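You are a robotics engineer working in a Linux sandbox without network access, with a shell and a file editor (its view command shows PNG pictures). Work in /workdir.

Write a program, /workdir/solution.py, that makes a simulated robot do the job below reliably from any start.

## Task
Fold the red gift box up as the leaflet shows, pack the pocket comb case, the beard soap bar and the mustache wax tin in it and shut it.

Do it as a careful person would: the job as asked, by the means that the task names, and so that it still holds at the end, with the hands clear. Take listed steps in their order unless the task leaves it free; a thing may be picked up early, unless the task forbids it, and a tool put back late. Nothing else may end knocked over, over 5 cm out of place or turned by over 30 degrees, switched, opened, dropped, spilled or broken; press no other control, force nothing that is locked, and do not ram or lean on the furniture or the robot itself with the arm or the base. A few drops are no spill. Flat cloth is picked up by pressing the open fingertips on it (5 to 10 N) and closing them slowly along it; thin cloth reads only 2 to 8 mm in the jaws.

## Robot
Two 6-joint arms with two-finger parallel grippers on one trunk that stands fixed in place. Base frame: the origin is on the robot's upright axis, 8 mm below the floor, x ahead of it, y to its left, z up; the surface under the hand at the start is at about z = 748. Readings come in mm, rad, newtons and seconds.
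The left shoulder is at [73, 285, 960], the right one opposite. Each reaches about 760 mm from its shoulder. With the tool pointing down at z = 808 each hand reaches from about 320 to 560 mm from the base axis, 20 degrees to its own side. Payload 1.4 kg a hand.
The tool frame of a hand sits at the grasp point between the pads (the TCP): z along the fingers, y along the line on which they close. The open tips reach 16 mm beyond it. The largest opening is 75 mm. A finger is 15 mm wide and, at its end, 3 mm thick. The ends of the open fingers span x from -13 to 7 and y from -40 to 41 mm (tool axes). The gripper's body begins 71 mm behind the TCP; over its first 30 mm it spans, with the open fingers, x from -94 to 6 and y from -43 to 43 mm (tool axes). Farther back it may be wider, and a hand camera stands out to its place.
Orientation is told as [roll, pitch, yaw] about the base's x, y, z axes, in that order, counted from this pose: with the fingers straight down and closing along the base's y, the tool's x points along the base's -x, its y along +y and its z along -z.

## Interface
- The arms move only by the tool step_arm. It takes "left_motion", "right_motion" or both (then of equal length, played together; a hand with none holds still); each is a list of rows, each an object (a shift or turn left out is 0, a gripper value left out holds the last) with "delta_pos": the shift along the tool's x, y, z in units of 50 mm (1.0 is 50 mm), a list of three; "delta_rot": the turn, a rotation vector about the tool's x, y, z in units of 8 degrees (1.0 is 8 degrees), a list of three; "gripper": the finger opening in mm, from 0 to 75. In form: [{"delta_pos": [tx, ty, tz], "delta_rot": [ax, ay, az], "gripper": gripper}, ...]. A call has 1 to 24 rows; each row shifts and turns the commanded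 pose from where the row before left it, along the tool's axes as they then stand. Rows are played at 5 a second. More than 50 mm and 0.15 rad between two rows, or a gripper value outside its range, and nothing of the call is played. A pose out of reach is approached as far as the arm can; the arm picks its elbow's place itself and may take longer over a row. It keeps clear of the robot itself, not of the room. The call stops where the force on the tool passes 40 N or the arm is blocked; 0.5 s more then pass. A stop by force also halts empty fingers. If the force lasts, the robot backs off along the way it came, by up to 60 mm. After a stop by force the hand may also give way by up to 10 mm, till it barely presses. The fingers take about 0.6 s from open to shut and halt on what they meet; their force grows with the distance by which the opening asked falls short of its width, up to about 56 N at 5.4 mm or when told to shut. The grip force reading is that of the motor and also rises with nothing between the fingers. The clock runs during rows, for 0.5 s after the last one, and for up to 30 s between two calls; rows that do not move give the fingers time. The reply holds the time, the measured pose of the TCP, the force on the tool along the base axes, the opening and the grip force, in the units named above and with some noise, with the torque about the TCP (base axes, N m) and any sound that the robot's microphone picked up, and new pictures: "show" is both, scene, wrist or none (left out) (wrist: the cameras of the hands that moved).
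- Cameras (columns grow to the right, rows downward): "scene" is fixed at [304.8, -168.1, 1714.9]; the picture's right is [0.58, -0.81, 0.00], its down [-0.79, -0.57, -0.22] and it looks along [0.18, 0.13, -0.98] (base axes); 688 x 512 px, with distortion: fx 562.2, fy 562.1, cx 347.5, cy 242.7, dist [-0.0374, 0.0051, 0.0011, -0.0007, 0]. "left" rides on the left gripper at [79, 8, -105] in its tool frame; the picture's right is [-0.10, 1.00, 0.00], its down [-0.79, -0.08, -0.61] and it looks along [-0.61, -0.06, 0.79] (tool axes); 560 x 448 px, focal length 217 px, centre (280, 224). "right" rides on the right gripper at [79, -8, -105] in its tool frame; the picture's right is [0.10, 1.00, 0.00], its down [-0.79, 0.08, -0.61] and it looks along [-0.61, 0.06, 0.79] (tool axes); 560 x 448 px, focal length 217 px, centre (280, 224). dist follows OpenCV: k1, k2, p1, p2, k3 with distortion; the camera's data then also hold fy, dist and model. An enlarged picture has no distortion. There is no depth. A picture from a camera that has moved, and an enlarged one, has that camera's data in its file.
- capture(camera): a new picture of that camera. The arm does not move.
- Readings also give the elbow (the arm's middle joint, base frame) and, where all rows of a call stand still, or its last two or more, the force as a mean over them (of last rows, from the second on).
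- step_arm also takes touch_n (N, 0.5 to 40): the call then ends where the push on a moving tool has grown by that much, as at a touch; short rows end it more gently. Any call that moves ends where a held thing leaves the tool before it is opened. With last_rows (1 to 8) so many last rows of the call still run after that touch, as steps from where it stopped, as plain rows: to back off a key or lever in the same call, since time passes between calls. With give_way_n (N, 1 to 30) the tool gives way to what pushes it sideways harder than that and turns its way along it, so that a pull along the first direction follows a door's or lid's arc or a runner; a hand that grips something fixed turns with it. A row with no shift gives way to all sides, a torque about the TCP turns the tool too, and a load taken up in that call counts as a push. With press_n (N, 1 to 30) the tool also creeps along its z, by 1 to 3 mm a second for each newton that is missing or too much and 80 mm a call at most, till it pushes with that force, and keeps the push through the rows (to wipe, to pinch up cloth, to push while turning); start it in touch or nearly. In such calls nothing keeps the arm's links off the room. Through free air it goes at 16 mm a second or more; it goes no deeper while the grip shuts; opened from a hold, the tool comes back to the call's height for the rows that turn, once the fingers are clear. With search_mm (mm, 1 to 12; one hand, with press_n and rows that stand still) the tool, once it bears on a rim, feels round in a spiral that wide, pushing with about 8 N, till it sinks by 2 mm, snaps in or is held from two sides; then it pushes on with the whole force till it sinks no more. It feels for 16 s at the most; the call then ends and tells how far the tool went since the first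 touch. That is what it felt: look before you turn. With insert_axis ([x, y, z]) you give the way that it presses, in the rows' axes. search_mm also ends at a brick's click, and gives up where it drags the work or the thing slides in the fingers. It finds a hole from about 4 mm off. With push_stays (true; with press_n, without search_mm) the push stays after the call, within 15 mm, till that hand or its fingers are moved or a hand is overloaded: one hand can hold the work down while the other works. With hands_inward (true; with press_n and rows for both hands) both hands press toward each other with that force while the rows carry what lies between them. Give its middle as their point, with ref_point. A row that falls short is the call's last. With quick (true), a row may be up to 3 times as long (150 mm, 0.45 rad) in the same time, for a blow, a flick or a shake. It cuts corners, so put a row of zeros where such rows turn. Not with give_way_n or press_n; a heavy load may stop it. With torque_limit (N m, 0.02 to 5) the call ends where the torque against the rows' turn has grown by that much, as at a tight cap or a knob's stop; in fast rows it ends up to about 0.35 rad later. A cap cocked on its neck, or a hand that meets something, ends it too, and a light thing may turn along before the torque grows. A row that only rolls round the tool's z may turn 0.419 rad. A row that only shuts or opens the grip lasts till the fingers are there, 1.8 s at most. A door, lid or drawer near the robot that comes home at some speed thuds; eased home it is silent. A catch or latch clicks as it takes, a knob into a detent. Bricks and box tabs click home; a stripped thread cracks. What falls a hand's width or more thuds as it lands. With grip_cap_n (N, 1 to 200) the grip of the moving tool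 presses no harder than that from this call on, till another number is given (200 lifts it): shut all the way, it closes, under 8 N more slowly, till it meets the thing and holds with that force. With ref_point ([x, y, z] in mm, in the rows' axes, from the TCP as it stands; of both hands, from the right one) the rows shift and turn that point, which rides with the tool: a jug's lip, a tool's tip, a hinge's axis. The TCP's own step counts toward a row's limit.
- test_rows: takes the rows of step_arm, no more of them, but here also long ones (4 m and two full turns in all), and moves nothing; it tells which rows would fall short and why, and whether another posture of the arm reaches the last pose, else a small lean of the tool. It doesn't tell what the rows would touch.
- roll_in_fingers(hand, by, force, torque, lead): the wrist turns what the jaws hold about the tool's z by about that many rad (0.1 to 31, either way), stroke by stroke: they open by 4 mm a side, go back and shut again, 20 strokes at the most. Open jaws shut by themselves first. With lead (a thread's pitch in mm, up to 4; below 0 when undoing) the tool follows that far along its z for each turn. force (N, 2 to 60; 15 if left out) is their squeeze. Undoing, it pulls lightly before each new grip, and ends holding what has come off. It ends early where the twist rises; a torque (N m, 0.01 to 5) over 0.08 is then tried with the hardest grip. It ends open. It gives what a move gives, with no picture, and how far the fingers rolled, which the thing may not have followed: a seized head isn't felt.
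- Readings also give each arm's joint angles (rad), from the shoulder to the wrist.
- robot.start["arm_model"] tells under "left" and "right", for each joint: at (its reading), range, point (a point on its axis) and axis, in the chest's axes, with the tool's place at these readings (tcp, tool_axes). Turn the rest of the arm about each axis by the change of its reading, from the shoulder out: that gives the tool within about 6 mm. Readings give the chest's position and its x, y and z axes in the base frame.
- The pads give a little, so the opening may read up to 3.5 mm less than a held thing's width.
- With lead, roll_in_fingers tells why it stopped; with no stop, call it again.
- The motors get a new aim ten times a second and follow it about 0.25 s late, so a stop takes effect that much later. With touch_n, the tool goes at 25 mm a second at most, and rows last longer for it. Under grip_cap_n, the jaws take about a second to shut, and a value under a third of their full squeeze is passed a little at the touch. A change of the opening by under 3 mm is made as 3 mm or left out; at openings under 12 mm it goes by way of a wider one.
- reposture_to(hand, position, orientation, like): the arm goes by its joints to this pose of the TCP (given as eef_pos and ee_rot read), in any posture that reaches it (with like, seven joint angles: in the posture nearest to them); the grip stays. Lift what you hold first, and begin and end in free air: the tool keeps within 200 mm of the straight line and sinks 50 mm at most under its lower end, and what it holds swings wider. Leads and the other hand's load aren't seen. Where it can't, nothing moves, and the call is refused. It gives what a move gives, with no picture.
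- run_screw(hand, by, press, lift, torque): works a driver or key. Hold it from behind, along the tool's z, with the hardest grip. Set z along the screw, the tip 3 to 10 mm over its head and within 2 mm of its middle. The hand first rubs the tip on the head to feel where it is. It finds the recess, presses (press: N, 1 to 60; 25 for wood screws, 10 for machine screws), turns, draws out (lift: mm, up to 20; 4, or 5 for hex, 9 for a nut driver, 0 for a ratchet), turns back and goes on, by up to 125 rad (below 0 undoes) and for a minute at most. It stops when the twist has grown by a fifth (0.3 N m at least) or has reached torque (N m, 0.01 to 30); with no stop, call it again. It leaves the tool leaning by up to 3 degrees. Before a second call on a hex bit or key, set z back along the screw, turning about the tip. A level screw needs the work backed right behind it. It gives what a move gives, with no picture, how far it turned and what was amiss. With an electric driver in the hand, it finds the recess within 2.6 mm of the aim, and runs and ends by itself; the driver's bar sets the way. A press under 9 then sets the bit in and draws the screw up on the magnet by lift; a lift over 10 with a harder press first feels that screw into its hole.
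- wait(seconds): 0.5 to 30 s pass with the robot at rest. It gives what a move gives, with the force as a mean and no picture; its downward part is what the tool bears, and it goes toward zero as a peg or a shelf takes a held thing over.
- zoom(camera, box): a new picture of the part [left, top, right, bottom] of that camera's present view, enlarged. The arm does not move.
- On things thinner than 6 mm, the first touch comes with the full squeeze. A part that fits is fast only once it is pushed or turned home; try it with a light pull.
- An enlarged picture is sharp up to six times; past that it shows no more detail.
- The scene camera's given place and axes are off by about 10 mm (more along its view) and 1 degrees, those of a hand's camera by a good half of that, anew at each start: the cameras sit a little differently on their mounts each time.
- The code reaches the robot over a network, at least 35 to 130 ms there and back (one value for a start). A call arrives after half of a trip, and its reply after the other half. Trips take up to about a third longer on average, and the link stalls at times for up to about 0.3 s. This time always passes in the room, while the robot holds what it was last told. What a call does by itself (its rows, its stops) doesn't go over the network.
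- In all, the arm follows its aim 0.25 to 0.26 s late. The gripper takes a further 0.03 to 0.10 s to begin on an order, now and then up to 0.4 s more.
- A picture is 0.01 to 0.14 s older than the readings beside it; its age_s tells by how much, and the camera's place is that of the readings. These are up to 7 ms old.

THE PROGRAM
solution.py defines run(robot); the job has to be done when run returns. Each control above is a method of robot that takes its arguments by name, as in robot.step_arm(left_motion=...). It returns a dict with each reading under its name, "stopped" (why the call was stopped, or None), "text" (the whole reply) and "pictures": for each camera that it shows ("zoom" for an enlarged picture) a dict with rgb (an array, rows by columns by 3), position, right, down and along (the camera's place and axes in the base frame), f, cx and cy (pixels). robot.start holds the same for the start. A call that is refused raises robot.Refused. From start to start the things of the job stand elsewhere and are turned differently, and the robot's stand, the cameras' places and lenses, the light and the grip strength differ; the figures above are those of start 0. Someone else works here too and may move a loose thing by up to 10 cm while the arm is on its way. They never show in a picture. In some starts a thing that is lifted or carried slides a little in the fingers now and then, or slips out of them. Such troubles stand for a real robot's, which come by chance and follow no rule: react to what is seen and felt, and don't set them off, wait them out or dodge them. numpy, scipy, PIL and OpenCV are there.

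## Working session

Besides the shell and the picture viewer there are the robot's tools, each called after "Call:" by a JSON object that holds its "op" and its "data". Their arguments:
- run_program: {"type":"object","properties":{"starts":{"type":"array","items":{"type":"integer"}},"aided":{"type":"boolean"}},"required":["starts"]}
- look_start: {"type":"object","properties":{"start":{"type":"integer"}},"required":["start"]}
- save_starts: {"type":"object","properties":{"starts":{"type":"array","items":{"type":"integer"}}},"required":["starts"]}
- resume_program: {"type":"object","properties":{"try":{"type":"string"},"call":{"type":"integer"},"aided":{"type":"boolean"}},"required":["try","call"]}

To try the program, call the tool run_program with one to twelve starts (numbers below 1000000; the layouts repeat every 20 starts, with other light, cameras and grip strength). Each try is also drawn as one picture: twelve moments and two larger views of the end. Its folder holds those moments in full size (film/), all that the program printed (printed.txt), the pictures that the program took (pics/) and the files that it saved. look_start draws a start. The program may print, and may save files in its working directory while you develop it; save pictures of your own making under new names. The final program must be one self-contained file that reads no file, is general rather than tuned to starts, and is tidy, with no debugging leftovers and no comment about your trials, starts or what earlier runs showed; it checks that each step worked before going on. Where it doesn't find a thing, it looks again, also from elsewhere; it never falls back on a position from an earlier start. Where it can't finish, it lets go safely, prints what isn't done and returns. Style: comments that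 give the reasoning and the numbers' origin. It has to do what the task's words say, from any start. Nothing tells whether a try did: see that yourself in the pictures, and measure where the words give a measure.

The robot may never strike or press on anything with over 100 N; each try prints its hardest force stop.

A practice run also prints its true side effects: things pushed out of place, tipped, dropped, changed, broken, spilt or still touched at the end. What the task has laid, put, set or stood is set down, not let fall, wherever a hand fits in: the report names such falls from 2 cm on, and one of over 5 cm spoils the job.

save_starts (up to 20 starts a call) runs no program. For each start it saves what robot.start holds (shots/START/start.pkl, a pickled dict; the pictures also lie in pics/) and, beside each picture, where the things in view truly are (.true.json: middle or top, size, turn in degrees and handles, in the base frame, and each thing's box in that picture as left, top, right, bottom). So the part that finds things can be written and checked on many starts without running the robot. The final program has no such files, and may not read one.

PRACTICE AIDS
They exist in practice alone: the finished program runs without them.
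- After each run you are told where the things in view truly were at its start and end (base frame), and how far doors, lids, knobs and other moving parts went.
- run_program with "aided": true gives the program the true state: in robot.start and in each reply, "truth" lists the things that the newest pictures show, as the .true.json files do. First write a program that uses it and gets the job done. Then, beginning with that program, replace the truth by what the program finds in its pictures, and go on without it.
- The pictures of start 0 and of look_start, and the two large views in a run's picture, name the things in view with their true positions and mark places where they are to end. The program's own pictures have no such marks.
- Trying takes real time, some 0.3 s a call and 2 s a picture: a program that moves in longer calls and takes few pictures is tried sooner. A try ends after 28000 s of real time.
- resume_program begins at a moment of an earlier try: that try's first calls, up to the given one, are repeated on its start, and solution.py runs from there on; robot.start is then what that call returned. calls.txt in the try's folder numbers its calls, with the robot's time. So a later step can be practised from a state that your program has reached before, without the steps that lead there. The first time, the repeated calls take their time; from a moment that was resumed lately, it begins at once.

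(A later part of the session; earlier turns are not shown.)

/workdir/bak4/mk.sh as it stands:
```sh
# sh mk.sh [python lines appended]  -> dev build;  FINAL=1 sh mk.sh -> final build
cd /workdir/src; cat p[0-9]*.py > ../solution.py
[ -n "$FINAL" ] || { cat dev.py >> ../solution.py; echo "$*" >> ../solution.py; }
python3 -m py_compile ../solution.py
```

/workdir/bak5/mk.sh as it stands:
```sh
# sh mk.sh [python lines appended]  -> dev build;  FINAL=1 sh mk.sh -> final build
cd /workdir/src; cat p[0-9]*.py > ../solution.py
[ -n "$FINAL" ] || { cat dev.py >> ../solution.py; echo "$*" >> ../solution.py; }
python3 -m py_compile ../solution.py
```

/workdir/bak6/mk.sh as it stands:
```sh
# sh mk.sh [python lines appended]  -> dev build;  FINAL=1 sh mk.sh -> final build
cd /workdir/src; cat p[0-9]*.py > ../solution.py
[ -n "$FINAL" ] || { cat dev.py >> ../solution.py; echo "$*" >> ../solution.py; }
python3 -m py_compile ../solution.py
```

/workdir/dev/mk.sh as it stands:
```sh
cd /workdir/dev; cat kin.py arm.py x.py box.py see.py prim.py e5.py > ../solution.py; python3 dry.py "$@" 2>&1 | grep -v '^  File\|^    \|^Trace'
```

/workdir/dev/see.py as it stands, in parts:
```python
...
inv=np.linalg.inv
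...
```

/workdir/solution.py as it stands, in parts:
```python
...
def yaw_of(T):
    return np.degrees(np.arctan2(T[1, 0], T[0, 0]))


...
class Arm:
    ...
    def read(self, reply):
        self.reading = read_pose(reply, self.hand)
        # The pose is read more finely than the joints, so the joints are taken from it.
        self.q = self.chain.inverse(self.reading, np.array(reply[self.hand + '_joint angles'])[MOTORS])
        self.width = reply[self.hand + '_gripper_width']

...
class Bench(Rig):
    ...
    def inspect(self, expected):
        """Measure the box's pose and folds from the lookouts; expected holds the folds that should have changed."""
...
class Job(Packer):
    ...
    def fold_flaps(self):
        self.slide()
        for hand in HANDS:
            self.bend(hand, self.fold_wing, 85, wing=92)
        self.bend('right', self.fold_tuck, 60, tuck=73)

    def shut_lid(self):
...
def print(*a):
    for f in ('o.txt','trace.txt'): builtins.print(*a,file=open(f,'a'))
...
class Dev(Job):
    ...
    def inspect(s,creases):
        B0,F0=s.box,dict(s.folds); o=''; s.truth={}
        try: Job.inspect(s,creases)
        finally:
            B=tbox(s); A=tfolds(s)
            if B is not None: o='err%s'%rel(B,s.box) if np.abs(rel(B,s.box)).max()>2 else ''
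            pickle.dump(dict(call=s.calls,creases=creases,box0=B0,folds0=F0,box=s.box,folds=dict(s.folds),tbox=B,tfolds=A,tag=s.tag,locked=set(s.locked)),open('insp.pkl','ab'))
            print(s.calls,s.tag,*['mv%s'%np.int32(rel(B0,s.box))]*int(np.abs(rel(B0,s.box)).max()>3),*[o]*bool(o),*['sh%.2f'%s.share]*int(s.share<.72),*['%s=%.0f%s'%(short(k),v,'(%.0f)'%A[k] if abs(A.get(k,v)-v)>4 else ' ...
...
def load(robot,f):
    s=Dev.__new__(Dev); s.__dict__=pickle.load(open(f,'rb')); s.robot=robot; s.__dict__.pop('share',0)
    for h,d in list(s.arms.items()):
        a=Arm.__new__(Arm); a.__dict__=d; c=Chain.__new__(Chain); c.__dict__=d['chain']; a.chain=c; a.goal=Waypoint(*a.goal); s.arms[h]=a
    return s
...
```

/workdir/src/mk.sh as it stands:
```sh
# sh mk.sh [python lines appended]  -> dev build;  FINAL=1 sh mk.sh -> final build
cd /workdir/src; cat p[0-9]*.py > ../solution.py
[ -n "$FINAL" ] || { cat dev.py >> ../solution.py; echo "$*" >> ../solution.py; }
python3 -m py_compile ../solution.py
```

```bash
cd /workdir; ls; ls -d runs/* 2>/dev/null | tail -20; cat src/res.sh; cat src/pics.py; cat src/dev.py
```

```text
__pycache__
bak
bak2
bak3
bak4
bak5
bak6
dev
dev_bak094
pics
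runs
shots
solution.py
src
start0
v
runs/124_start57
runs/124_start59
runs/124_start63
runs/125_start41
runs/126_start41
runs/127_start100
runs/127_start102
runs/127_start103
runs/127_start105
runs/127_start106
runs/127_start107
runs/127_start108
runs/127_start109
runs/127_start111
runs/127_start112
runs/127_start115
runs/127_start118
runs/128_start100
runs/128_start106
runs/128_start108
# sh res.sh 118 : outcome of each try, troubles, and repeated actions
for d in /workdir/runs/$1_*; do echo "== ${d##*start} $(grep -E '^(DONE|FAILED|CRASH)' $d/o.txt | cut -c1-120) $(grep -E '^-- ' $d/o.txt | tail -1) | $(grep -E '^[0-9]+ [a-z]' $d/o.txt | awk '{print $2 (length($3)==1?$3:"")}' | uniq -c | awk '$1>1 && ($2!="drag" || $1>3){printf "%sx%s ",$2,$1}')"
grep -vE '^([0-9]+ |--|cal|real|DONE|FAILED|  in |  find err)|heard: click, click' $d/o.txt | cut -c1-130 | uniq | head -6
grep -q DONE $d/o.txt || grep -E '^[0-9]+ ' $d/o.txt | tail -${2:-4} | cut -c1-130; done
# python3 pics.py run first last [cols] [scene only] : contact sheet of a plain try's pictures
import sys,glob,cv2,numpy as np,json
run,a,b=sys.argv[1],int(sys.argv[2]),int(sys.argv[3]); c=int(sys.argv[4]); ims=[]
for f in sorted(glob.glob(f'/workdir/runs/{run}/pics/*_zoom.png'),key=lambda f:int(f.split('/')[-1].split('_')[0])):
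    n=int(f.split('/')[-1].split('_')[0]); i=cv2.imread(f)
    if a<=n<=b and (len(sys.argv)<6 or i.shape[1]>600):
        h,w=i.shape[:2]; i=i[h//6:-h//6,w//6:-w//6] if len(sys.argv)<6 else i
        i=cv2.resize(i,(1500//c,int(1500/c*.78)),interpolation=cv2.INTER_AREA); cv2.putText(i,str(n),(3,14),0,.5,(0,255,255),1); ims.append(i)
while len(ims)%c: ims.append(ims[0]*0)
cv2.imwrite('/workdir/v/a.png',np.vstack([np.hstack(ims[i:i+c]) for i in range(0,len(ims),c)]))

# ======================= development layer (never part of the final file) =======================
import pickle,builtins,sys,time,traceback
np.set_printoptions(suppress=True,precision=1,linewidth=200)
def print(*a):
    for f in ('o.txt','trace.txt'): builtins.print(*a,file=open(f,'a'))
def trace(*a): builtins.print(*a,file=open('trace.txt','a'))
GEO=pickle.load(open('/workdir/dev/truthgeo.pkl','rb'))[0]
FULL={'comb case':'pocket comb case','soap bar':'beard soap bar','wax tin':'mustache wax tin'}
def short(k): return ''.join({'left':'L','right':'R','front':'f','back':'b','lid':'l','tuck':'tk','front_ear':'fe','back_ear':'be','outer':'o','top':'t','inner':'i','wing':'w'}[w] for w in k.split())
def tkey(n): return n.replace('lid wing','wing').replace('wall top','top').replace(' wall','').replace(' ear','_ear').replace(' flap','')
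def tfolds(s):
    T={tkey(n[13:]):t for n,t in s.truth.items() if 'now' in t}; A={n:t['now'] for n,t in T.items()}
    def tilt(n):
        a=s.box[:3,:3].T@T[n]['axis']*(1 if 'left' in n else -1); return np.degrees(np.arctan2(a[2],a[1]))
    for n in T:
        if 'back_ear' in n: A.setdefault('back',tilt(n))
        if 'front_ear' in n: A.setdefault('front',-tilt(n))
    for n in T:
        if 'wing' in n: A.setdefault('lid',(tilt(n)+90)%360-90-A.get('back',91 if s.folds['back']>60 else s.folds['back']))
    return A
def tbox(s):
    X=[];Y=[];yaw=None
    for n,t in s.truth.items():
        if n=='red gift box': X.append([0,0]);Y.append(t['centre'][:2]); yaw=t['yaw']; s.__dict__.setdefault('tz',t['foot_top_z'][0])
        if n[13:] in ('front wall','back wall','left outer wall','right outer wall'): X.append(GEO[n[13:]+':pivot']);Y.append(t['pivot'][:2])
    if yaw is None: return None
    X=np.array(X);Y=np.array(Y);a=X-X.mean(0);b=Y-Y.mean(0); c,n=cos_sin(yaw)
    R=rz(np.degrees(np.arctan2((a[:,0]*b[:,1]-a[:,1]*b[:,0]).sum()+3000*n,(a*b).sum()+3000*c)))
    return s.G@pose(R,np.r_[Y.mean(0)-R[:2,:2]@X.mean(0),s.tz])
def titem(s,n):
    t=s.truth.get(FULL[n]); return None if t is None else s.G@level(*t['centre'][:2],t['foot_top_z'][0],t['yaw'])
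def rel(A,B): D=inv(A)@B; return np.r_[D[:2,3],yaw_of(D)]
class Dev(Job):
    G=np.eye(4); calls=0; truth={}; shown={}; nview=0; tag=''; CHEAT=()
    def call(s,control,**a):
        r=Job.call(s,control,**a); s.calls+=1; s.reply={k:v for k,v in r.items() if k!='pictures'}
        new={t['name']:t for t in r.get('truth',[])}; s.truth={**s.truth,**new} if control=='zoom' else new
        for l in r['text'].split('\n'):
            if l.startswith(('stopped','heard')) or 'out of reach' in l: (trace if 'held thing' in l and not s.carrying else print)('  !!',s.calls,where(),l[:170].replace('; the commanded pose is now the measured one',''))
        return r
    def state(s,hands):
        B=tbox(s); A=tfolds(s); ch={k:v for k,v in A.items() if abs(v-s.shown.get(k,0))>(.4 if v<6 else 1.5)}; s.shown={**s.shown,**ch}
        trace(s.calls,where(),*['%s%s g%.0f F%s'%(h[0].upper(),s.own(h,s.arms[h].tip()).pose[:3,3],s.arms[h].width,np.int32(np.round((inv(s.box@MIRROR[h]))[:3,:3]@s.reply.get(h+'_wrist_force',(0,0,0))))) for h in hands],
            '' if B is None or np.abs(rel(s.box,B)).max()<1.5 else 'box%s'%rel(s.box,B),*["%s=%.*f"%(short(k),int(abs(v)<6),v) for k,v in sorted(ch.items())],
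            *['%s%s t%s'%(n[:4],np.int32(np.round(apply(inv(s.arms[THINGS[n].hand].tip())@s.G,s.truth[FULL[n]]['centre']))),s.truth[FULL[n]].get('tilt')) for n in THINGS if s.carrying and FULL[n] in s.truth and norm(titem(s,n)[:3,3]-s.arms[THINGS[n].hand].tip()[:3,3])<40])
    SLOW=()
    def go(s,hand,*a,**k):
        if where() in s.SLOW:
            for x in a: Job.go(s,hand,x,**k); s.hand_view(OTHER[hand],s.arms[hand].tip()[:3,3],90); s.hand_view(hand,s.arms[hand].tip()[:3,3],70); s.state([hand])
            raise Failure('slow')
        Job.go(s,hand,*a,**k); s.state([hand]+[OTHER[hand]]*bool(k.get('other')))
    def wait(s,t): Job.wait(s,t); s.state([])
    def log(s,cam,v):
        pic=s.lastpic; pickle.dump(dict(call=s.calls,cam=cam,by=where(),pic={**pic,'rgb':cv2.imencode('.jpg',pic['rgb'],[1,96,cv2.IMWRITE_JPEG_SAMPLING_FACTOR,cv2.IMWRITE_JPEG_SAMPLING_FACTOR_444])[1]},T=v.T,box=s.box,G=s.G,truth=s.truth,tips={h:a.tip() for h,a in s.arms.items()},widths={h:a.width for h,a in s.arms.items()}),open('views.pkl','ab')); return v
    def scene_view(s,*a): return s.log('scene',Job.scene_view(s,*a))
    def hand_view(s,h,*a): return s.log(h,Job.hand_view(s,h,*a))
    def calibrate(s):
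        Job.calibrate(s); B=tbox(s)
        if B is not None: s.G=s.box@inv(B)
        print('cal',s.calls,'box',s.box[:3,3],'%.0f'%yaw_of(s.box),'gauge',None if B is None else (s.box-B)[:3,3],'leaflet',None if s.leaflet is None else rel(np.eye(4),s.leaflet))
    def inspect(s,creases):
        B0,F0=s.box,dict(s.folds); o=''; s.truth={}
        try: Job.inspect(s,creases)
        finally:
            B=tbox(s); A=tfolds(s)
            if B is not None: o='err%s'%rel(B,s.box) if np.abs(rel(B,s.box)).max()>2 else ''
            pickle.dump(dict(call=s.calls,creases=creases,box0=B0,folds0=F0,box=s.box,folds=dict(s.folds),tbox=B,tfolds=A,tag=s.tag,locked=set(s.locked)),open('insp.pkl','ab'))
            print(s.calls,s.tag,*['mv%s'%np.int32(rel(B0,s.box))]*int(np.abs(rel(B0,s.box)).max()>3),*[o]*bool(o),*['sh%.2f'%s.share]*int(s.share<.72),*['%s=%.0f%s'%(short(k),v,'(%.0f)'%A[k] if abs(A.get(k,v)-v)>4 else '') for k,v in sorted(s.folds.items()) if k in creases or (abs(v-F0[k])>6 or abs(A.get(k,v)-v)>8) and k[-3:] not in('top','ner')])
    def find(s,n):
        T=Job.find(s,n); A=titem(s,n); trace('find',n,rel(np.eye(4),T))
        if A is not None and norm((T-A)[:2,3])>5: print('  find err',n,(T-A)[:2,3])
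        if s.folds['back']>60 and abs(rel(s.box,T)[0])<100: print('  in',n[:4],np.int32(rel(s.box,T)))
        return T
    def save(s,name):
        d={k:v for k,v in s.__dict__.items() if k not in('robot','views','lastpic')}; d['arms']={h:{**a.__dict__,'goal':tuple(a.goal),'chain':a.chain.__dict__} for h,a in s.arms.items()}; d['way_out']={}
        pickle.dump(d,open(name+'.pkl','wb')); print('--',name,s.calls)
def where():
    f=sys._getframe(1)
    while f and (f.f_code.co_name in ('call','play','go','wait','state','swing','settle','log','scene_view','hand_view','search','<listcomp>','<lambda>','enter','leave')): f=f.f_back
    return '%s:%d'%(f.f_code.co_name,f.f_lineno-f.f_code.co_firstlineno) if f else '?'
_mf=Measurement.fit
def _m(s,*a): r=_mf(s,*a); Dev.share=r[2]; return r
Measurement.fit=_m
_vi=View.__init__
def _v(s,p,T): Dev.lastpic=p; _vi(s,p,T)
View.__init__=_v
def _tagged(n):
    f=getattr(Job,n)
    def g(s,*a,**k): s.tag=n+''.join(' '+x[0] for x in a if isinstance(x,str)); return f(s,*a,**k)
    setattr(Dev,n,g)
for _n in 'drag ease_inward put_aside pack pop_ear raise_wall flatten_ear stand_back stand_front fold_back_ear fold_front_ear pop_side raise_side latch_side fold_wing fold_tuck lower_lid tuck_in press_lid'.split(): _tagged(_n)
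def load(robot,f):
    s=Dev.__new__(Dev); s.__dict__=pickle.load(open(f,'rb')); s.robot=robot; s.__dict__.pop('share',0)
    for h,d in list(s.arms.items()):
        a=Arm.__new__(Arm); a.__dict__=d; c=Chain.__new__(Chain); c.__dict__=d['chain']; a.chain=c; a.goal=Waypoint(*a.goal); s.arms[h]=a
    return s
RESUME=UNTIL=None
def run(robot):
    steps=Job.STEPS; t0=time.time()
    if RESUME: s=min((load(robot,f) for f in __import__('glob').glob('/workdir/runs/%s*/%s.pkl'%RESUME)),key=lambda s:np.mean([norm(np.subtract(t['centre'],s.truth[t['name']]['centre'])) for t in robot.start['truth'] if 'centre' in t and t['name'] in s.truth])); steps=steps[steps.index(RESUME[1])+1:]
    else: s=Dev(robot)
    try:
        for step in steps:
            getattr(s,step)(); s.save(step)
            if step==UNTIL: break
        else: print('DONE')
    except (Trouble,Failure) as e: print('FAILED',s.calls,repr(e),[f'{f.name}:{f.lineno}' for f in traceback.extract_tb(e.__traceback__)][1:])
    except Exception: print('CRASH',traceback.format_exc())
    with suppress(Failure): s.back_off(); s.get_clear()
    print('real %.0f s'%(time.time()-t0))
```

```bash
cd /workdir/src; cat p4b_measure.py; cat p2_arm.py
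```

```text
# ---------------------------------------------------------------------------- measuring the folds

def chart_blank():
    """A map of the blank's panels (1 mm cells, u and v + 300), and points along the edges of each:
    their place, outward normal and panel, and the panel beyond if the edge is a crease."""
    chart, edges = np.full((600, 600), -1, np.int32), []
    for kind, part in enumerate(PANELS.values()):
        cv2.fillPoly(chart, [np.int32(np.add(part.outline, 300))], kind)
    for index, (side, name) in enumerate(SHEETS):
        outline = PANELS[name].outline
        for point, normal in zip(*rim_points(np.array(outline + outline[:1]), 7)):
            beyond = apply(MIRROR[side], point + 2 * normal)
            joined = [i for i, (its_side, other) in enumerate(SHEETS)
                      if (name == PANELS[other].parent or other == PANELS[name].parent)
                      and within(PANELS[other].outline, apply(MIRROR[its_side], beyond)) > 0]
            edges.append((point, normal, index, joined[0] if joined else -1))
    return chart, *map(np.array, zip(*edges))


CHART, EDGE, EDGE_NORMAL, EDGE_SHEET, EDGE_BEYOND = chart_blank()
KINDS = np.array([list(PANELS).index(name) for _, name in SHEETS])


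class Measurement:
    """Fits the model of the box to several views, the scene camera's first.  A state is the box's shift
    and turn, the fold angles, and a shift in pixels for each further view, whose pose is less sure."""

    def __init__(self, views, box):
        self.views, self.box = views, box
        # Table, shadow and the card's own tan cut edges are all much less red than its faces.
        self.redness = [np.maximum(view.rgb[..., 0] - 1.4 * view.rgb[..., 1], 0) for view in views]
        self.votes = []
        for view in views:
            red, green, _ = np.moveaxis(view.rgb[::2, ::2], -1, 0)
            self.votes.append(np.interp(red / (green + 2), (1.5, 2.3), (-1, .6)) * np.interp(red, (35, 70), (0, 1)))

    def frame(self, state):
        return self.box @ level(*state[:2], 0, state[2])

    def poses(self, state):
        return self.frame(state) @ sheet_poses(dict(zip(CREASES, state[3:])))

    def project(self, number, state, points):
        return self.views[number].project(points) + (state[len(state) - 2 * number:][:2] if number else 0)

    @staticmethod
    def place(poses, sheets, points):
        return np.einsum('nij,nj->ni', poses[sheets, :3, :3], points) + poses[sheets, :3, 3]

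    def contours(self, number, state, poses):
        """The points at which the red of a face should end in that view: their panel, place on it,
        pixel and outward normal."""
        to_sheets = inv(poses)[:, :3]
        eye = to_sheets @ self.views[number].T[:, 3]
        inside = eye[:, 2] > 1      # which face of each panel is turned to the camera
        ends = (EDGE_BEYOND < 0) | (inside[EDGE_BEYOND] & ~inside[EDGE_SHEET])
        sheets, normals = EDGE_SHEET[ends], EDGE_NORMAL[ends]
        local = EDGE[ends] + np.outer(inside[sheets], (0, 0, 2))
        points = self.place(poses, sheets, local)
        # Follow each point's line of sight to the plane of every panel.
        start = to_sheets[:, :, :3] @ points.T + to_sheets[:, :, 3:]
        ray = (eye[:, :, None] - start) / norm(points - self.views[number].T[:3, 3], axis=1)
        way = (1 - start[:, 2]) / (ray[:, 2] + 1e-9)
        u, v = np.int32(np.clip(start[:, :2] + way[:, None] * ray[:, :2], -300, 299) + 300).swapaxes(0, 1)
        hidden = (way > 1.5) & (CHART[v, u] == KINDS[:, None]) & (np.arange(len(SHEETS))[:, None] != sheets)
        pixels, along, out = (self.project(number, state, self.place(poses, sheets, local + offset))
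                              for offset in (0, normals @ rz(90).T, normals))
        along, out = along - pixels, out - pixels
        shown = (~hidden.any(0) & (norm(along, axis=1) > .3)
                 & (pixels > 8).all(1) & (pixels < np.subtract(self.redness[number].shape[::-1], 8)).all(1))
        across = unit(along[:, ::-1] * (1, -1))
        across *= np.sign((across * out).sum(1))[:, None]
        return sheets[shown], local[shown], pixels[shown], across[shown]

    def falls(self, number, pixels, normals, reach, spacing, shaded=0):
        """How sharply the red falls off near each pixel (0 to 1), and how far along its normal.
        Where a shaded face stands before a lit one the red rises instead; that counts by `shaded`."""
        steps, span = np.arange(-reach - 2, reach + 2.01, spacing), int(2 / spacing)
        spots = np.float32(pixels[:, None] + normals[:, None] * steps[None, :, None])
        red = cv2.remap(self.redness[number], spots[..., 0], spots[..., 1], cv2.INTER_LINEAR)
        before, after = red[:, :-2 * span], red[:, 2 * span:]
        rise = shaded * (after - before) / (after + 20) * (red[:, :1] > 20)
        fall = np.maximum((before - after) / (before + 20), rise) / (1 + (steps[span:-span] / reach) ** 2)
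        around = fall.argmax(1)[:, None] + np.arange(2 * span + 1)
        slope = np.minimum(np.diff(np.take_along_axis(red, around, 1)), 0) ** 2 + 1e-9
        return fall.max(1), (slope * (steps[around[:, 1:]] - spacing / 2)).sum(1) / slope.sum(1)

    def score(self, state):
        """Red under the model's outline and edges along its contours speak for a state."""
        poses, total = self.poses(state), 0
        corners, ends = np.vstack(list(map(apply, poses, CORNERS))), np.cumsum(list(map(len, CORNERS)))
        for number, votes in enumerate(self.votes):
            mask = np.zeros(votes.shape, np.uint8)
            outlines = np.int32(np.clip(self.project(number, state, corners), -2000, 2000) * 4)
            for outline in np.split(outlines, ends[:-1]):
                cv2.fillPoly(mask, [outline], 1, shift=3)
            total += votes[mask > 0].sum() / 30
            _, _, pixels, normals = self.contours(number, state, poses)
            if len(pixels):
                total += (np.minimum(2.5 * self.falls(number, pixels, normals, 4, 1, .8)[0], 1) - .3).sum()
        return total

    def climb(self, state, axes, steps):
        """Walk uphill along those axes of the state, in ever shorter steps."""
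        best = self.score(state)
        for step in steps:
            for axis in axes:
                for sign in 1, -1:
                    while (score := self.score(trial := state + sign * step * axis)) > best:
                        best, state = score, trial
        return state

    def state(self, folds):
        return np.r_[0, 0, 0, [folds[key] for key in CREASES], np.zeros(2 * len(self.views) - 2)]

    def search(self, folds):
        """Find a box that has been moved far, by trying it at every place and turn round about."""
        state, shifts = self.state(folds), range(-120, 121, 15)
        trials = (np.r_[u, v, turn, state[3:]] for u in shifts for v in shifts for turn in range(-36, 37, 12))
        self.box = self.frame(max(trials, key=self.score))

    def refine(self, state, axes, reach):
        """Least squares between the contours and the edges near them.  Also gives the share of them that fit."""
        poses, matches, count = self.poses(state), [], 0
        for number in range(len(self.views)):
            sheets, local, pixels, normals = self.contours(number, state, poses)
            count += len(pixels)
            if len(pixels):
                fall, offset = self.falls(number, pixels, normals, reach, .5)
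                seen, good = pixels + normals * offset[:, None], fall > .2
                matches.append((number, sheets[good], local[good], seen[good], normals[good] / (2 if number else 1)))

        def misfit(trial):
            poses = self.poses(trial)
            gaps = [((self.project(number, trial, self.place(poses, sheets, local)) - seen) * normals).sum(1)
                    for number, sheets, local, seen, normals in matches]
            return np.concatenate(gaps + [(trial - state) / 6])

        trial = state
        J = np.column_stack([misfit(state + step) - misfit(state - step) for step in axes / 2])
        for _ in range(4):
            miss = misfit(trial)
            trust = 1 / (1 + (4 * miss / reach) ** 2)
            trust[-len(state):] = 1
            trial = trial - np.linalg.solve(J.T * trust @ J, J.T @ (trust * miss)) @ axes
        return trial, (np.abs(miss[:-len(state)]) < 1.2).sum() / max(count, 1)

    def fit(self, folds, expected, locked):
        """The box's pose, its fold angles and the share of its contours that fit.  The search sets out both
        from the last known angles and from the expected ones, and tries each of those creases all round.
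        The locked creases, many of them hidden by then, are left as they are."""
        starts = [self.state(folds)] + [self.state({**folds, **expected})] * bool(expected)
        axes = np.eye(len(starts[0]))
        bend = dict(zip(CREASES, axes[3:]))
        free = np.delete(axes, [3 + CREASES.index(key) for key in locked], 0)
        moves = [axes[0], axes[1], axes[2] / 2]
        moves += [bend[key] / lever for key, lever in (('back', 3), ('lid', 2), ('front', 1)) if key not in locked]
        likely = moves + [bend[key] for key in expected]
        state = max((self.climb(start, likely, (12, 6, 6, 3)) for start in starts), key=self.score)
        for axis in map(bend.get, expected):
            others = [state + axis * (angle - state @ axis) for angle in range(-15, 116, 5)]
            state = max(state, *others, key=self.score)
        state = self.climb(state, moves + list(free[3:]), (3,))
        for reach in 6, 4, 3:
            state, share = self.refine(state, free, reach)
        return self.frame(state), dict(zip(CREASES, state[3:])), share


# ---------------------------------------------------------------------------- the arms

DOWN = np.diag([-1., 1., -1.])      # the tool's axes at zero roll, pitch and yaw
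TIP = shift(-1, 0, 15.5)            # from the TCP to the middle of the fingertips
MOTORS = [0, 1, 3, 4, 5, 6]         # the third of the seven joint readings is always zero

# What kind of joints these are, from the shoulder to the wrist: identified by comparing the commands,
# the readings and the hand cameras' true poses.  What differs from one set-up to the next is calibrated.
STIFFNESS = np.array([80, 80, 80, 10, 10, 10.])         # of the servos, N m / rad
LAG = np.radians([.2, .8, .6, .42, .4, .38])            # friction: a motor stops short by this
SAG = np.radians([0, .05, .14, .4, .45, 0])             # bending behind the motor, per N m
HANG = np.radians([0, 0, 0, .1, .12, .15])              # slack taken up by gravity
PLAY = np.radians([.18, .06, .04, .04, .04, .02])       # slack taken up by the last motion
MASSES = (1.47, .98, .47, .4, .6)                       # kg: upper arm to gripper

Waypoint = namedtuple('Waypoint', 'q force jaws')       # joints, push on the world, opening


def read_pose(reply, hand):
    R = Rotation.from_euler('xyz', reply[hand + '_ee_rot']).as_matrix()
    return pose(R @ DOWN, reply[hand + '_eef_pos'])


class Chain:
    """The nominal kinematics of one arm, by which the robot reads and commands its tool."""

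    def __init__(self, model, chest):
        self.home = np.array(model['at'])[MOTORS]
        self.limits = np.array(model['range'])[MOTORS]
        self.points = np.array(model['point'])[MOTORS] + chest
        self.axes = unit(np.array(model['axis'])[MOTORS])
        self.tool = pose(nearest_rotation(np.transpose(model['tool_axes'])), model['tcp'] + chest)

    def frames(self, q):
        """The tool's pose, its Jacobian and a point on each joint's axis."""
        R, p, axes, points = np.eye(3), np.zeros(3), [], []
        for axis, point, angle in zip(self.axes, self.points, q - self.home):
            axes.append(R @ axis)
            points.append(R @ point + p)
            R = R @ rotv(axis * angle)
            p = points[-1] - R @ point
        T, axes, points = pose(R, p) @ self.tool, np.array(axes), np.array(points)
        return T, np.vstack([np.cross(axes, T[:3, 3] - points).T, axes.T]), points

    def forward(self, q):
        return self.frames(q)[0]

    def inverse(self, T, q, limits=None):
        """Joint angles near q that give the pose T.  At a joint's limit, the place is kept before the turn."""
        low, high = (self.limits if limits is None else limits).T
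        weight = np.array([6, 6, 6, 200, 200, 200.])
        for _ in range(60):
            now, J, _ = self.frames(q)
            miss = weight * np.r_[T[:3, 3] - now[:3, 3], logr(T[:3, :3] @ now[:3, :3].T)]
            J = J * weight[:, None]
            step = np.linalg.solve(J.T @ J + 100 * np.eye(6), J.T @ miss)
            J[:, np.where(step < 0, q <= low, q >= high)] = 0
            step = np.linalg.solve(J.T @ J + 100 * np.eye(6), J.T @ miss)
            if norm(step) < 2e-5:
                break
            q = np.clip(q + step * min(1, .4 / np.abs(step).max()), low, high)
        return q


class Arm:
    """One arm as it really is: where its fingertips are, and what to command to put them there."""

    def __init__(self, hand, start):
        self.hand = hand
        self.chain = Chain(start['arm_model'][hand], np.round(start['chest position']))
        self.offsets, self.base = np.zeros(6), np.eye(4)    # errors that the calibration finds
        self.mount = self.nominal_mount = None              # the hand camera, seen from the tip
        self.way = np.zeros(6)                              # the way each joint last moved, -1..1
        # Command minus reading, per joint, as a linear function of traits(); learnt in free air.
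        self.lead = np.c_[np.zeros((6, 2)), LAG]
        self.lead_cov = np.tile(np.diag(np.radians([.5, .05, .12]) ** 2), (6, 1, 1))
        self.read(start)
        self.first_load = self.gravity(self.q)
        self.rest()

    def read(self, reply):
        self.reading = read_pose(reply, self.hand)
        # The pose is read more finely than the joints, so the joints are taken from it.
        self.q = self.chain.inverse(self.reading, np.array(reply[self.hand + '_joint angles'])[MOTORS])
        self.width = reply[self.hand + '_gripper_width']

    def rest(self):
        """Take the measured state for the commanded one, as the robot does after a stop."""
        self.command, self.sent_jaws = self.reading, self.width
        self.goal = Waypoint(self.q, np.zeros(3), float(np.clip(self.width, 0, 75)))

    def gravity(self, q):
        T, J, points = self.chain.frames(q)
        centres = np.vstack([(points[1:5] + points[2:6]) / 2, apply(T, (-40, 0, -90))])
        torque = np.zeros(6)
        for n, (centre, mass) in enumerate(zip(centres, MASSES), 2):
            lever = centre - points[:n]
            torque[:n] += 9.81e-3 * mass * (J[4, :n] * lever[:, 0] - J[3, :n] * lever[:, 1])
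        return torque

    def flex(self, q):
        load = self.gravity(q)
        return SAG * load + HANG * np.tanh(load / .05) - PLAY * self.way

    def traits(self, q):
        return np.c_[np.ones(6), (self.gravity(q) - self.first_load) * [1, 1, 1, 8, 8, 0], self.way]

    def learn(self, before):
        """Kalman update of self.lead for the joints that have just moved freely."""
        traits = self.traits(self.q)
        surprise = self.chain.inverse(self.command, self.q) - self.q - (traits * self.lead).sum(1)
        for j, (f, cov) in enumerate(zip(traits, self.lead_cov)):
            if abs(self.q[j] - before[j]) > .012 and .9 < abs(self.way[j]) < 1.1:
                cov[0, 0] += np.radians(.05) ** 2
                gain = cov @ f / (f @ cov @ f + np.radians(.2) ** 2)
                self.lead[j] += gain * surprise[j]
                cov -= np.outer(gain, f @ cov)

    def tip(self, q=None):
        """True pose of the fingertips at the joint readings q (the present ones by default)."""
        q = self.q if q is None else q
        return self.base @ self.chain.forward(q + self.offsets + self.flex(q)) @ TIP

    def hides(self, q, camera, points):
        """The share of the points that the arm would hide from a camera; it is about 100 mm thick."""
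        T, _, joints = self.chain.frames(q)
        beads = np.linspace(joints, [*joints[1:], T[:3, 3]], 8).reshape(-1, 1, 3) - camera[:3, 3]
        return (norm(np.cross(beads, unit(points - camera[:3, 3])), axis=2) < 50).any(0).mean()

    def error(self):
        return (self.tip() - self.tip(self.goal.q))[:3, 3]

    def solve(self, T, near=None):
        """Joint readings at which the fingertips truly have the pose T.  High above the table the wrist
        may meet its limit; the hand is then allowed to lean by 13 degrees."""
        near = self.chain.home * [1, 1, 1, 1, 1, 0] if near is None else near
        limits = self.chain.limits + self.offsets[:, None] + [.03, -.03]
        tool = inv(self.base) @ T @ inv(TIP)
        q = self.chain.inverse(tool, near + self.offsets, limits)
        if not alike(self.chain.forward(q), tool, 1.5, .23):
            raise Trouble(f'the {self.hand} hand cannot reach {np.round(T[:3, 3])}')
        return q - self.offsets - self.flex(q - self.offsets)

    def line(self, targets, step, turn):
        """Waypoints along straight lines through the (pose, force, jaws) targets."""
        path, (q, force, jaws), A = [], self.goal, self.tip(self.goal.q)
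        for B, end_force, end_jaws in targets:
            end_jaws = jaws if end_jaws is None else end_jaws
            length, angle = apart(A, B)
            count = int(np.ceil(max(1, length / step, angle / turn, norm(end_force - force) / 3.01)))
            for part in np.arange(1, count + 1) / count:
                q = self.solve(between(A, B, part), q)
                path.append(Waypoint(q, force + part * (end_force - force), jaws + part * (end_jaws - jaws)))
            A, force, jaws = B, end_force, end_jaws
        return path

    def arc(self, T, jaws):
        """Waypoints to the pose T that are straight in the joints, for large turns in free air."""
        end, count = self.solve(T), 1
        while True:
            joints = np.linspace(self.goal.q, end, count + 1)
            poses = [self.chain.forward(q) for q in joints]
            if all(alike(A, B, 38, .115) for A, B in zip(poses, poses[1:])):
                return [Waypoint(q, np.zeros(3), self.goal.jaws if jaws is None else jaws) for q in joints[1:]]
            count += 1 + count // 3

    def row(self, point, last):
        """The step_arm row that leads to a waypoint.  The joints are springs, so a force is made
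        by commanding each of them past its place by the torque it needs over its stiffness."""
        change = point.q - self.goal.q
        self.way = self.way + (np.sign(change) - self.way) * np.minimum(1, np.abs(change) / .004)
        self.goal = point
        T, J, _ = self.chain.frames(point.q + self.offsets)
        force = self.base[:3, :3].T @ point.force
        give = J.T @ np.r_[force, np.cross(TIP[2, 3] * T[:3, 2], force)] / 1000 / STIFFNESS
        T = self.chain.forward(point.q + (self.traits(point.q) * self.lead).sum(1) + give)
        length, angle = apart(self.command, T)
        T = between(self.command, T, 1 / max(1, length / 49, angle / .147))     # a row's limits
        delta, self.command = inv(self.command) @ T, T
        row = {'delta_pos': (delta[:3, 3] / 50).tolist(),
               'delta_rot': (logr(delta[:3, :3]) / np.radians(8)).tolist()}
        # The gripper does not make changes of under 3 mm well, so small ones are saved up.
        if abs(point.jaws - self.sent_jaws) >= 3 or (last and point.jaws != self.sent_jaws):
            self.sent_jaws = point.jaws
            row['gripper'] = float(np.clip(point.jaws, 0, 75))
        return row


class Rig:
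    """Both arms: plays waypoints on the robot and deals with its stops."""

    def __init__(self, robot):
        self.robot = robot
        self.arms = {hand: Arm(hand, robot.start) for hand in HANDS}
        self.clicks = 0             # tabs heard clicking home
        self.carrying = None        # the held thing's name, and the aim at which it was picked up

    def call(self, control, **arguments):
        try:
            reply = getattr(self.robot, control)(**arguments)
        except self.robot.Refused as refusal:
            raise Failure(f'the robot refused a call: {refusal}') from None
        for arm in self.arms.values():
            if arm.hand + '_eef_pos' in reply:
                arm.read(reply)
        self.clicks += ''.join(re.findall(r'heard:.*', reply.get('text', ''))).count('click')
        return reply

    def wait(self, seconds):
        self.call('wait', seconds=seconds)

    def play(self, paths, **options):
        """Play waypoints for one or both hands together; the shorter path waits at its end."""
        paths = {hand: path or [self.arms[hand].goal] for hand, path in paths.items()}
        done, total = 0, max(map(len, paths.values()))
        while done < total:
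            numbers = range(done, min(total, done + 24))
            rows = {hand + '_motion': [self.arms[hand].row(path[min(n, len(path) - 1)], n >= len(path) - 1)
                                       for n in numbers] for hand, path in paths.items()}
            reply = self.call('step_arm', **rows, **options)
            stop = reply['stopped']
            if stop and 'held thing' in stop and not self.carrying:
                # A flap sliding out from between the fingers ends the call too; that is harmless.
                for hand, arm in self.arms.items():
                    arm.command, arm.sent_jaws = arm.reading, arm.width
                    paths.setdefault(hand, [arm.goal])
                row = re.search(r'in row (\d+)', reply['text'])
                done += int(row[1]) if row else len(numbers)
                total = max(total, done + 1)
            elif stop or 'out of reach' in reply['text']:
                for hand, arm in self.arms.items():
                    if stop or f'{hand} hand out of reach' in reply['text']:
                        arm.rest()
                raise Trouble(stop or 'a pose was out of reach')
            else:
                done += len(numbers)
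        return reply

    def settle(self, hands):
        """Creep up to within 1 mm of the goal by leaning on the joints that friction holds back."""
        for _ in range(4):
            hands = [hand for hand in hands if norm(self.arms[hand].error()) > 1]
            if not hands:
                return
            for arm in map(self.arms.get, hands):
                short = arm.goal.q - arm.q
                onward = arm.way * np.sign(short) > .5
                way = np.where(onward, arm.way + .7 * short / arm.lead[:, 2], .8 * np.sign(short))
                arm.way = np.where(np.abs(short) < np.radians([.1, .15, .15, .2, .2, .4]), arm.way, np.clip(way, -3, 3))
            self.play({hand: [] for hand in hands})
```

```bash
cd /workdir/runs/127_start100; cat printed.txt; ls pics | grep zoom.png | sed 's/_zoom.png//' | sort -n | tail -45 | tr '\n' ' '; tail -3 calls.txt | cut -c1-200; cat ../128_start100/o.txt | tail -22; for r in 124; do for d in /workdir/runs/${r}_*; do grep -E 'fold_tuck|lower_lid|tuck_in|press_lid' $d/o.txt | tr '\n' '|'; echo; done; done
```

```text
pack the comb case: the right hand cannot reach [358.  10. 823.]
pack the wax tin: stopped in row 11 (left hand): the held thing left the tool; the commanded pose is now the measured one
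Stopped: could not fold the lid.  Not done: shut lid
1258 1262 1265 1266 1268 1269 1272 1274 1276 1277 1279 1280 1282 1283 1285 1286 1289 1291 1308 1310 1311 1329 1331 1332 1363 1365 1366 1393 1395 1396 1422 1424 1425 1451 1453 1454 1483 1485 1486 1513 1515 1516 1540 1542 1543 1469 2827.5 s zoom
1470 2827.6 s zoom
1471 2829.2 s step_arm
1019 pack s sh0.69
1065 pack s sh0.69
  in soap [  37   21 -178]
1123 pack w
  in wax  [-45  18  92]
-- pack_things 1128
  in comb [ 14 -27 176]
1154 ease_inward c
  in comb [ 14 -21 179]
  in soap [  36   21 -178]
  in wax  [-46  19  92]
-- make_room_for_flaps 1169
1189 fold_wing l sh0.69 Lw=93
1209 fold_wing r sh0.69 Rw=89
1241 fold_tuck r sh0.70 tk=76
-- fold_flaps 1241
1267 lower_lid r l=52 tk=75
1295 tuck_in r sh0.65 l=89 tk=85
1312 press_lid r sh0.56 l=90
-- shut_lid 1312
DONE
real 2592 s
1048 fold_tuck r sh0.65 tk=76|1072 lower_lid r mv[ 0 -3  0] l=51 Rw=100(92) tk=77|1101 tuck_in r l=87 tk=109|1114 press_lid r sh0.70 l=92|
1018 fold_tuck r mv[0 3 1] sh0.69 tk=76|1046 lower_lid r l=52 tk=73|1073 tuck_in r l=87 tk=88|1086 press_lid r sh0.70 l=90|
1116 fold_tuck r mv[-1  5  2] sh0.70 tk=76|1141 lower_lid r l=51 tk=74|1170 tuck_in r l=87 tk=88|1185 press_lid r sh0.72 l=90|
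929 fold_tuck r mv[0 3 1] sh0.68 tk=77|957 lower_lid r sh0.70 l=52 tk=72|985 tuck_in r l=88 tk=89|1000 press_lid r sh0.66 l=90|
1067 fold_tuck r mv[0 9 1] sh0.70 Rw=92 tk=74|1095 lower_lid r err[-0.7 -2.5 -0.2] l=52 tk=75|1123 tuck_in r sh0.69 l=90(85) tk=190|1138 press_lid r sh0.70 l=92|
1034 fold_tuck r sh0.71 tk=77|1059 lower_lid r l=50 tk=75|1085 tuck_in r sh0.71 l=84 tk=89|1098 press_lid r l=90|
1062 fold_tuck r mv[-2 13  2] sh0.67 tk=69|1112 lower_lid r mv[ 0 -3  0] err[-0.1 -2.7  0.2] sh0.65 Lw=101(93) l=51 tk=65|1141 tuck_in r l=88 tk=89|1155 press_lid r l=90|
1112 fold_tuck r sh0.69 tk=119|1136 lower_lid r mv[ 1 -4  0] l=49 tk=78|1165 tuck_in r l=87 tk=97|1176 press_lid r sh0.70 l=90|
1109 fold_tuck r sh0.62 tk=115|1133 lower_lid r mv[ 1 -3  0] l=49 Rw=100(92) tk=78|1162 tuck_in r err[ 1.   2.7 -0.5] sh0.71 l=88 tk=88|1174 press_lid r err[ 1.2  2.9 -0.2] sh0.65 l=90|
1197 fold_tuck r tk=77|1222 lower_lid r mv[ 0 -3  0] l=50 tk=78|1249 tuck_in r l=87 tk=89|1262 press_lid r l=90|
1114 fold_tuck r mv[-2 20  1] sh0.71 tk=45|1137 fold_tuck r tk=75|1186 lower_lid r sh0.65 l=51 tk=75|1214 tuck_in r sh0.70 l=88 tk=104|1228 press_lid r sh0.68 l=92|
1151 fold_tuck r sh0.64 tk=128|1179 lower_lid r sh0.69 l=51 tk=75|1208 tuck_in r sh0.70 l=90(85) tk=190|1221 press_lid r sh0.70 l=92|
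```

```bash
cd /workdir/src; python3 pics.py 127_start100 1329 1543 6; cd /workdir/runs; for d in 11[89]_* 12[0-8]_*; do [ -f $d/o.txt ] && grep -qE 'fold_tuck' $d/o.txt && { echo -n "$d: "; grep -E '^[0-9]+ (fold_tuck|lower_lid|tuck_in)' $d/o.txt | sed -E 's/^[0-9]+ //; s/ sh0\.[0-9]+//; s/ err\[[^]]*\]//; s/ [LR]w=[0-9()]+//g; s/ r / /' | tr '\n' '|'; echo; }; done | cut -c1-200
```

```text
118_start20: fold_tuck tk=67|lower_lid l=51 tk=65|tuck_in l=76 tk=91|
118_start21: fold_tuck tk=75|lower_lid l=51 tk=73|tuck_in l=76 tk=89|
118_start24: fold_tuck tk=77|lower_lid l=51 tk=76|tuck_in l=74 tk=96|
118_start28: fold_tuck mv[0 3 1] tk=67|lower_lid l=50 tk=66|tuck_in mv[ 1  6 -1] l=51 tk=66|tuck_in mv[ 1  5 -2] l=52 tk=65|tuck_in mv[ 1  5 -2] l=53 tk=65|
118_start30: fold_tuck mv[-1 15  1] tk=68|lower_lid l=50 tk=67|tuck_in mv[ 0  6 -4] l=51 tk=68|tuck_in mv[ 0  5 -1] l=52 tk=68|tuck_in l=53 tk=68|
118_start35: fold_tuck tk=74|lower_lid l=51 tk=71|tuck_in mv[ 1 -3  0] l=69 tk=104|
118_start36: fold_tuck mv[0 3 1] tk=66|lower_lid mv[ 0 -3  0] l=52(48) tk=61|tuck_in mv[-1  3  0] l=53 tk=61|tuck_in mv[ 0  3 -1] l=54 tk=62|tuck_in l=54 tk=63|
118_start37: fold_tuck mv[-3  9  1] tk=67|lower_lid l=50 tk=65|tuck_in mv[ 1  6 -3] l=52 tk=65|tuck_in mv[ 1  6 -3] l=53 tk=65|tuck_in mv[ 1  6 -3] l=53 tk=65|
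118_start39: fold_tuck tk=78|lower_lid l=50 tk=78|tuck_in l=71 tk=97|
121_start36: fold_tuck mv[ 0 13  2] tk=70|lower_lid l=51 tk=66|tuck_in l=87 tk=89|
122_start43: fold_tuck tk=77|lower_lid l=50 tk=73|tuck_in l=88 tk=88|
122_start45: fold_tuck tk=117|lower_lid l=53(49) tk=70|tuck_in l=87 tk=89|
122_start46: fold_tuck tk=77|lower_lid l=50 tk=76|tuck_in l=88 tk=89|
122_start47: fold_tuck mv[-1  4  2] tk=75|lower_lid l=50 tk=73|tuck_in l=89 tk=117|
122_start49: fold_tuck tk=76|lower_lid mv[ 0 -3  0] l=52 tk=71|tuck_in l=88 tk=88|
122_start51: fold_tuck tk=73|lower_lid l=50 tk=71|tuck_in l=87 tk=88|
122_start52: fold_tuck mv[0 9 2] tk=74|lower_lid l=51 tk=71|tuck_in l=89 tk=88|
122_start58: fold_tuck tk=130|lower_lid l=51 tk=73|tuck_in l=87 tk=89|
124_start40: fold_tuck tk=76|lower_lid mv[ 0 -3  0] l=51 tk=77|tuck_in l=87 tk=109|
124_start41: fold_tuck mv[0 3 1] tk=76|lower_lid l=52 tk=73|tuck_in l=87 tk=88|
124_start44: fold_tuck mv[-1  5  2] tk=76|lower_lid l=51 tk=74|tuck_in l=87 tk=88|
124_start48: fold_tuck mv[0 3 1] tk=77|lower_lid l=52 tk=72|tuck_in l=88 tk=89|
124_start50: fold_tuck mv[0 9 1] tk=74|lower_lid l=52 tk=75|tuck_in l=90(85) tk=190|
124_start53: fold_tuck tk=77|lower_lid l=50 tk=75|tuck_in l=84 tk=89|
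124_start54: fold_tuck mv[-2 13  2] tk=69|lower_lid mv[ 0 -3  0] l=51 tk=65|tuck_in l=88 tk=89|
124_start55: fold_tuck tk=119|lower_lid mv[ 1 -4  0] l=49 tk=78|tuck_in l=87 tk=97|
124_start56: fold_tuck tk=115|lower_lid mv[ 1 -3  0] l=49 tk=78|tuck_in l=88 tk=88|
124_start57: fold_tuck tk=77|lower_lid mv[ 0 -3  0] l=50 tk=78|tuck_in l=87 tk=89|
124_start59: fold_tuck mv[-2 20  1] tk=45|fold_tuck tk=75|lower_lid l=51 tk=75|tuck_in l=88 tk=104|
124_start63: fold_tuck tk=128|lower_lid l=51 tk=75|tuck_in l=90(85) tk=190|
128_start100: fold_tuck tk=76|lower_lid l=52 tk=75|tuck_in l=89 tk=85|
128_start106: fold_tuck tk=75|lower_lid l=50 tk=74|tuck_in l=88 tk=87|
128_start108: fold_tuck tk=76|lower_lid l=50 tk=76|tuck_in l=87 tk=89|
```

View /workdir/v/a.png

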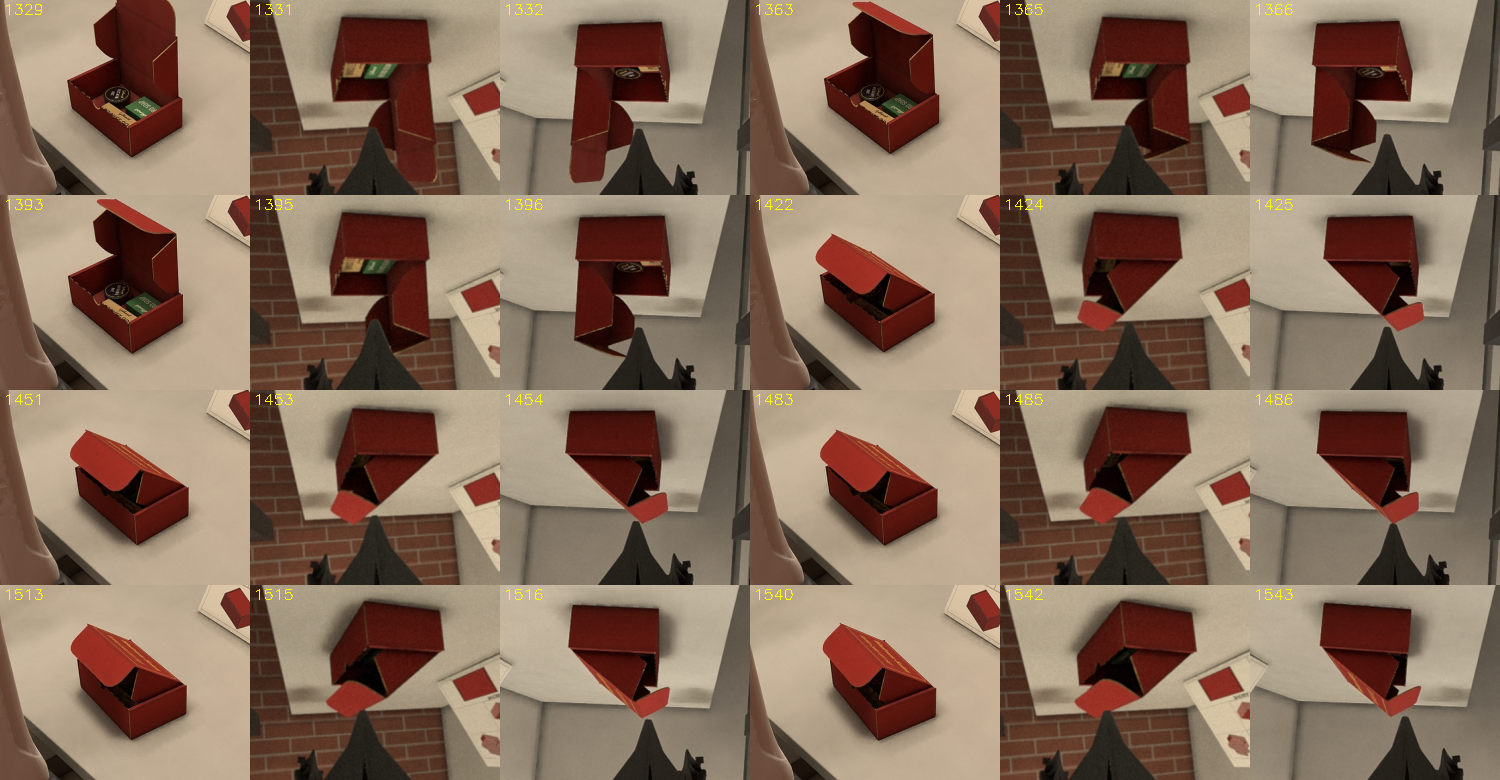

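```bash
cd /workdir/runs/127_start100; grep zoom calls.txt | tail -27 | awk '{printf "%s ", $1}'; echo; grep -n "fold_tuck\|tuck_in" ../128_start100/trace.txt | cut -d: -f2- | cut -c1-150
```

```text
1238 1240 1241 1258 1260 1261 1292 1294 1295 1321 1323 1324 1350 1352 1353 1379 1381 1382 1410 1412 1413 1440 1442 1443 1467 1469 1470 
1220 fold_tuck:17 R[ -0.4  55.6 177.4] g40 F[-1  3  1] 
  !! 1221 fold_tuck:18 stopped in row 11 (right hand): the held thing left the tool
1222 fold_tuck:18 R[  1.5  61.3 168.9] g4 F[ 0 -1  1]  l=-2.5 tk=86
1223 fold_tuck:19 
1224 fold_tuck:20 R[ -1.3   0.6 231.6] g0 F[ 0 -1  0]  l=1.5 tk=50
1229 fold_tuck:24 R[  0.6  31.6 204.4] g0 F[ 0 -1  0] box[-1.7  0.3  0.5]
1230 fold_tuck:26 R[  6.1  13.9 172.7] g0 F[-1  1  2] box[-1.7  0.3  0.5] l=6 tk=78
1231 fold_tuck:26 R[  4.8  17.4 142.7] g0 F[0 0 2] box[-1.9  0.4  0.7] l=4.8 tk=130
1232 fold_tuck:27 box[-1.9  0.4  0.7]
1233 fold_tuck:29 R[ -0.9  18.6 201.1] g0 F[ 0 -1 -1] box[-1.7  0.3  0.5] l=0.4 tk=77
1241 fold_tuck r sh0.70 tk=76
1269 tuck_in:21 R[ -8.   78.5 111.5] g0 F[ 3 -3  0] 
1271 tuck_in:22 R[-8.6 71.6 20.2] g0 F[0 0 0] 
1273 tuck_in:23 L[ 43.6 -33.9 154.2] g71 F[ 0 -2  0] 
1278 tuck_in:24 L[  2.3 -31.4 120.8] g71 F[0 0 0] 
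1279 tuck_in:25 R[-7.1 65.1 14.6] g0 F[-1  2 -1] 
1280 tuck_in:30 L[  4.2 -32.8  97.4] g65 F[-1  1 -1] R[-7.6 63.8 15.5] g0 F[-1  2  0]  l=59 tk=92
1281 tuck_in:30 L[  4.6 -25.9  98.7] g55 F[0 0 1] R[-7.6 63.8 15.5] g0 F[-1  3  0]  l=56 tk=110
1282 tuck_in:30 L[  4.9 -18.3 100.3] g46 F[ 0 -1  1] R[-7.5 62.6 15.8] g0 F[0 3 0]  l=54 tk=129
1283 tuck_in:30 L[  3.8 -22.4  91.7] g42 F[ 1 -1  2] R[-7.3 62.8 15.8] g0 F[0 1 0]  l=56 tk=127
1284 tuck_in:30 L[  3.4 -25.6  83.4] g37 F[ 0 -1  2] R[-7.1 62.4 15.8] g0 F[1 2 2] box[ 0.  -2.3 -0.3] l=62 tk=129
1285 tuck_in:31 L[  3.8 -47.2  76.8] g55 F[ 1 -2  1] R[-7.4 64.6 15.7] g0 F[ 1 -1  0]  l=75 tk=101
1286 tuck_in:32 L[  4.1 -48.6  62.5] g54 F[0 0 2]  l=86 tk=93
1287 tuck_in:33 L[  5.9 -51.8 119.7] g54 F[ 0  1 -1] R[-10.3  80.3 107.4] g0 F[ 1 -2 -1] 
1295 tuck_in r sh0.65 l=89 tk=85
```

```bash
cd /workdir/src; cat > x100.py <<'EOF'
def run(robot):
    s=load(robot,'/workdir/runs/128_start100/fold_flaps.pkl')
    for a in s.arms.values():
        old=a.reading; a.read(robot.start); a.command=a.reading@inv(old)@a.command
    try:
        s.folds.update(X100)
        s.inspect(X100); s.inspect(X100); print('box',s.box[:3,3],yaw_of(s.box))
        if 'lid' not in X100: s.fold_flaps()
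        s.shut_lid(); print('DONE')
    except (Trouble,Failure) as e: print('FAILED',s.calls,repr(e))
    except Exception: print('CRASH',traceback.format_exc())
EOF
sh mk.sh "X100=dict(tuck=0)"; cat x100.py >> ../solution.py; python3 -m py_compile ../solution.py
```

```text
(no output)
```

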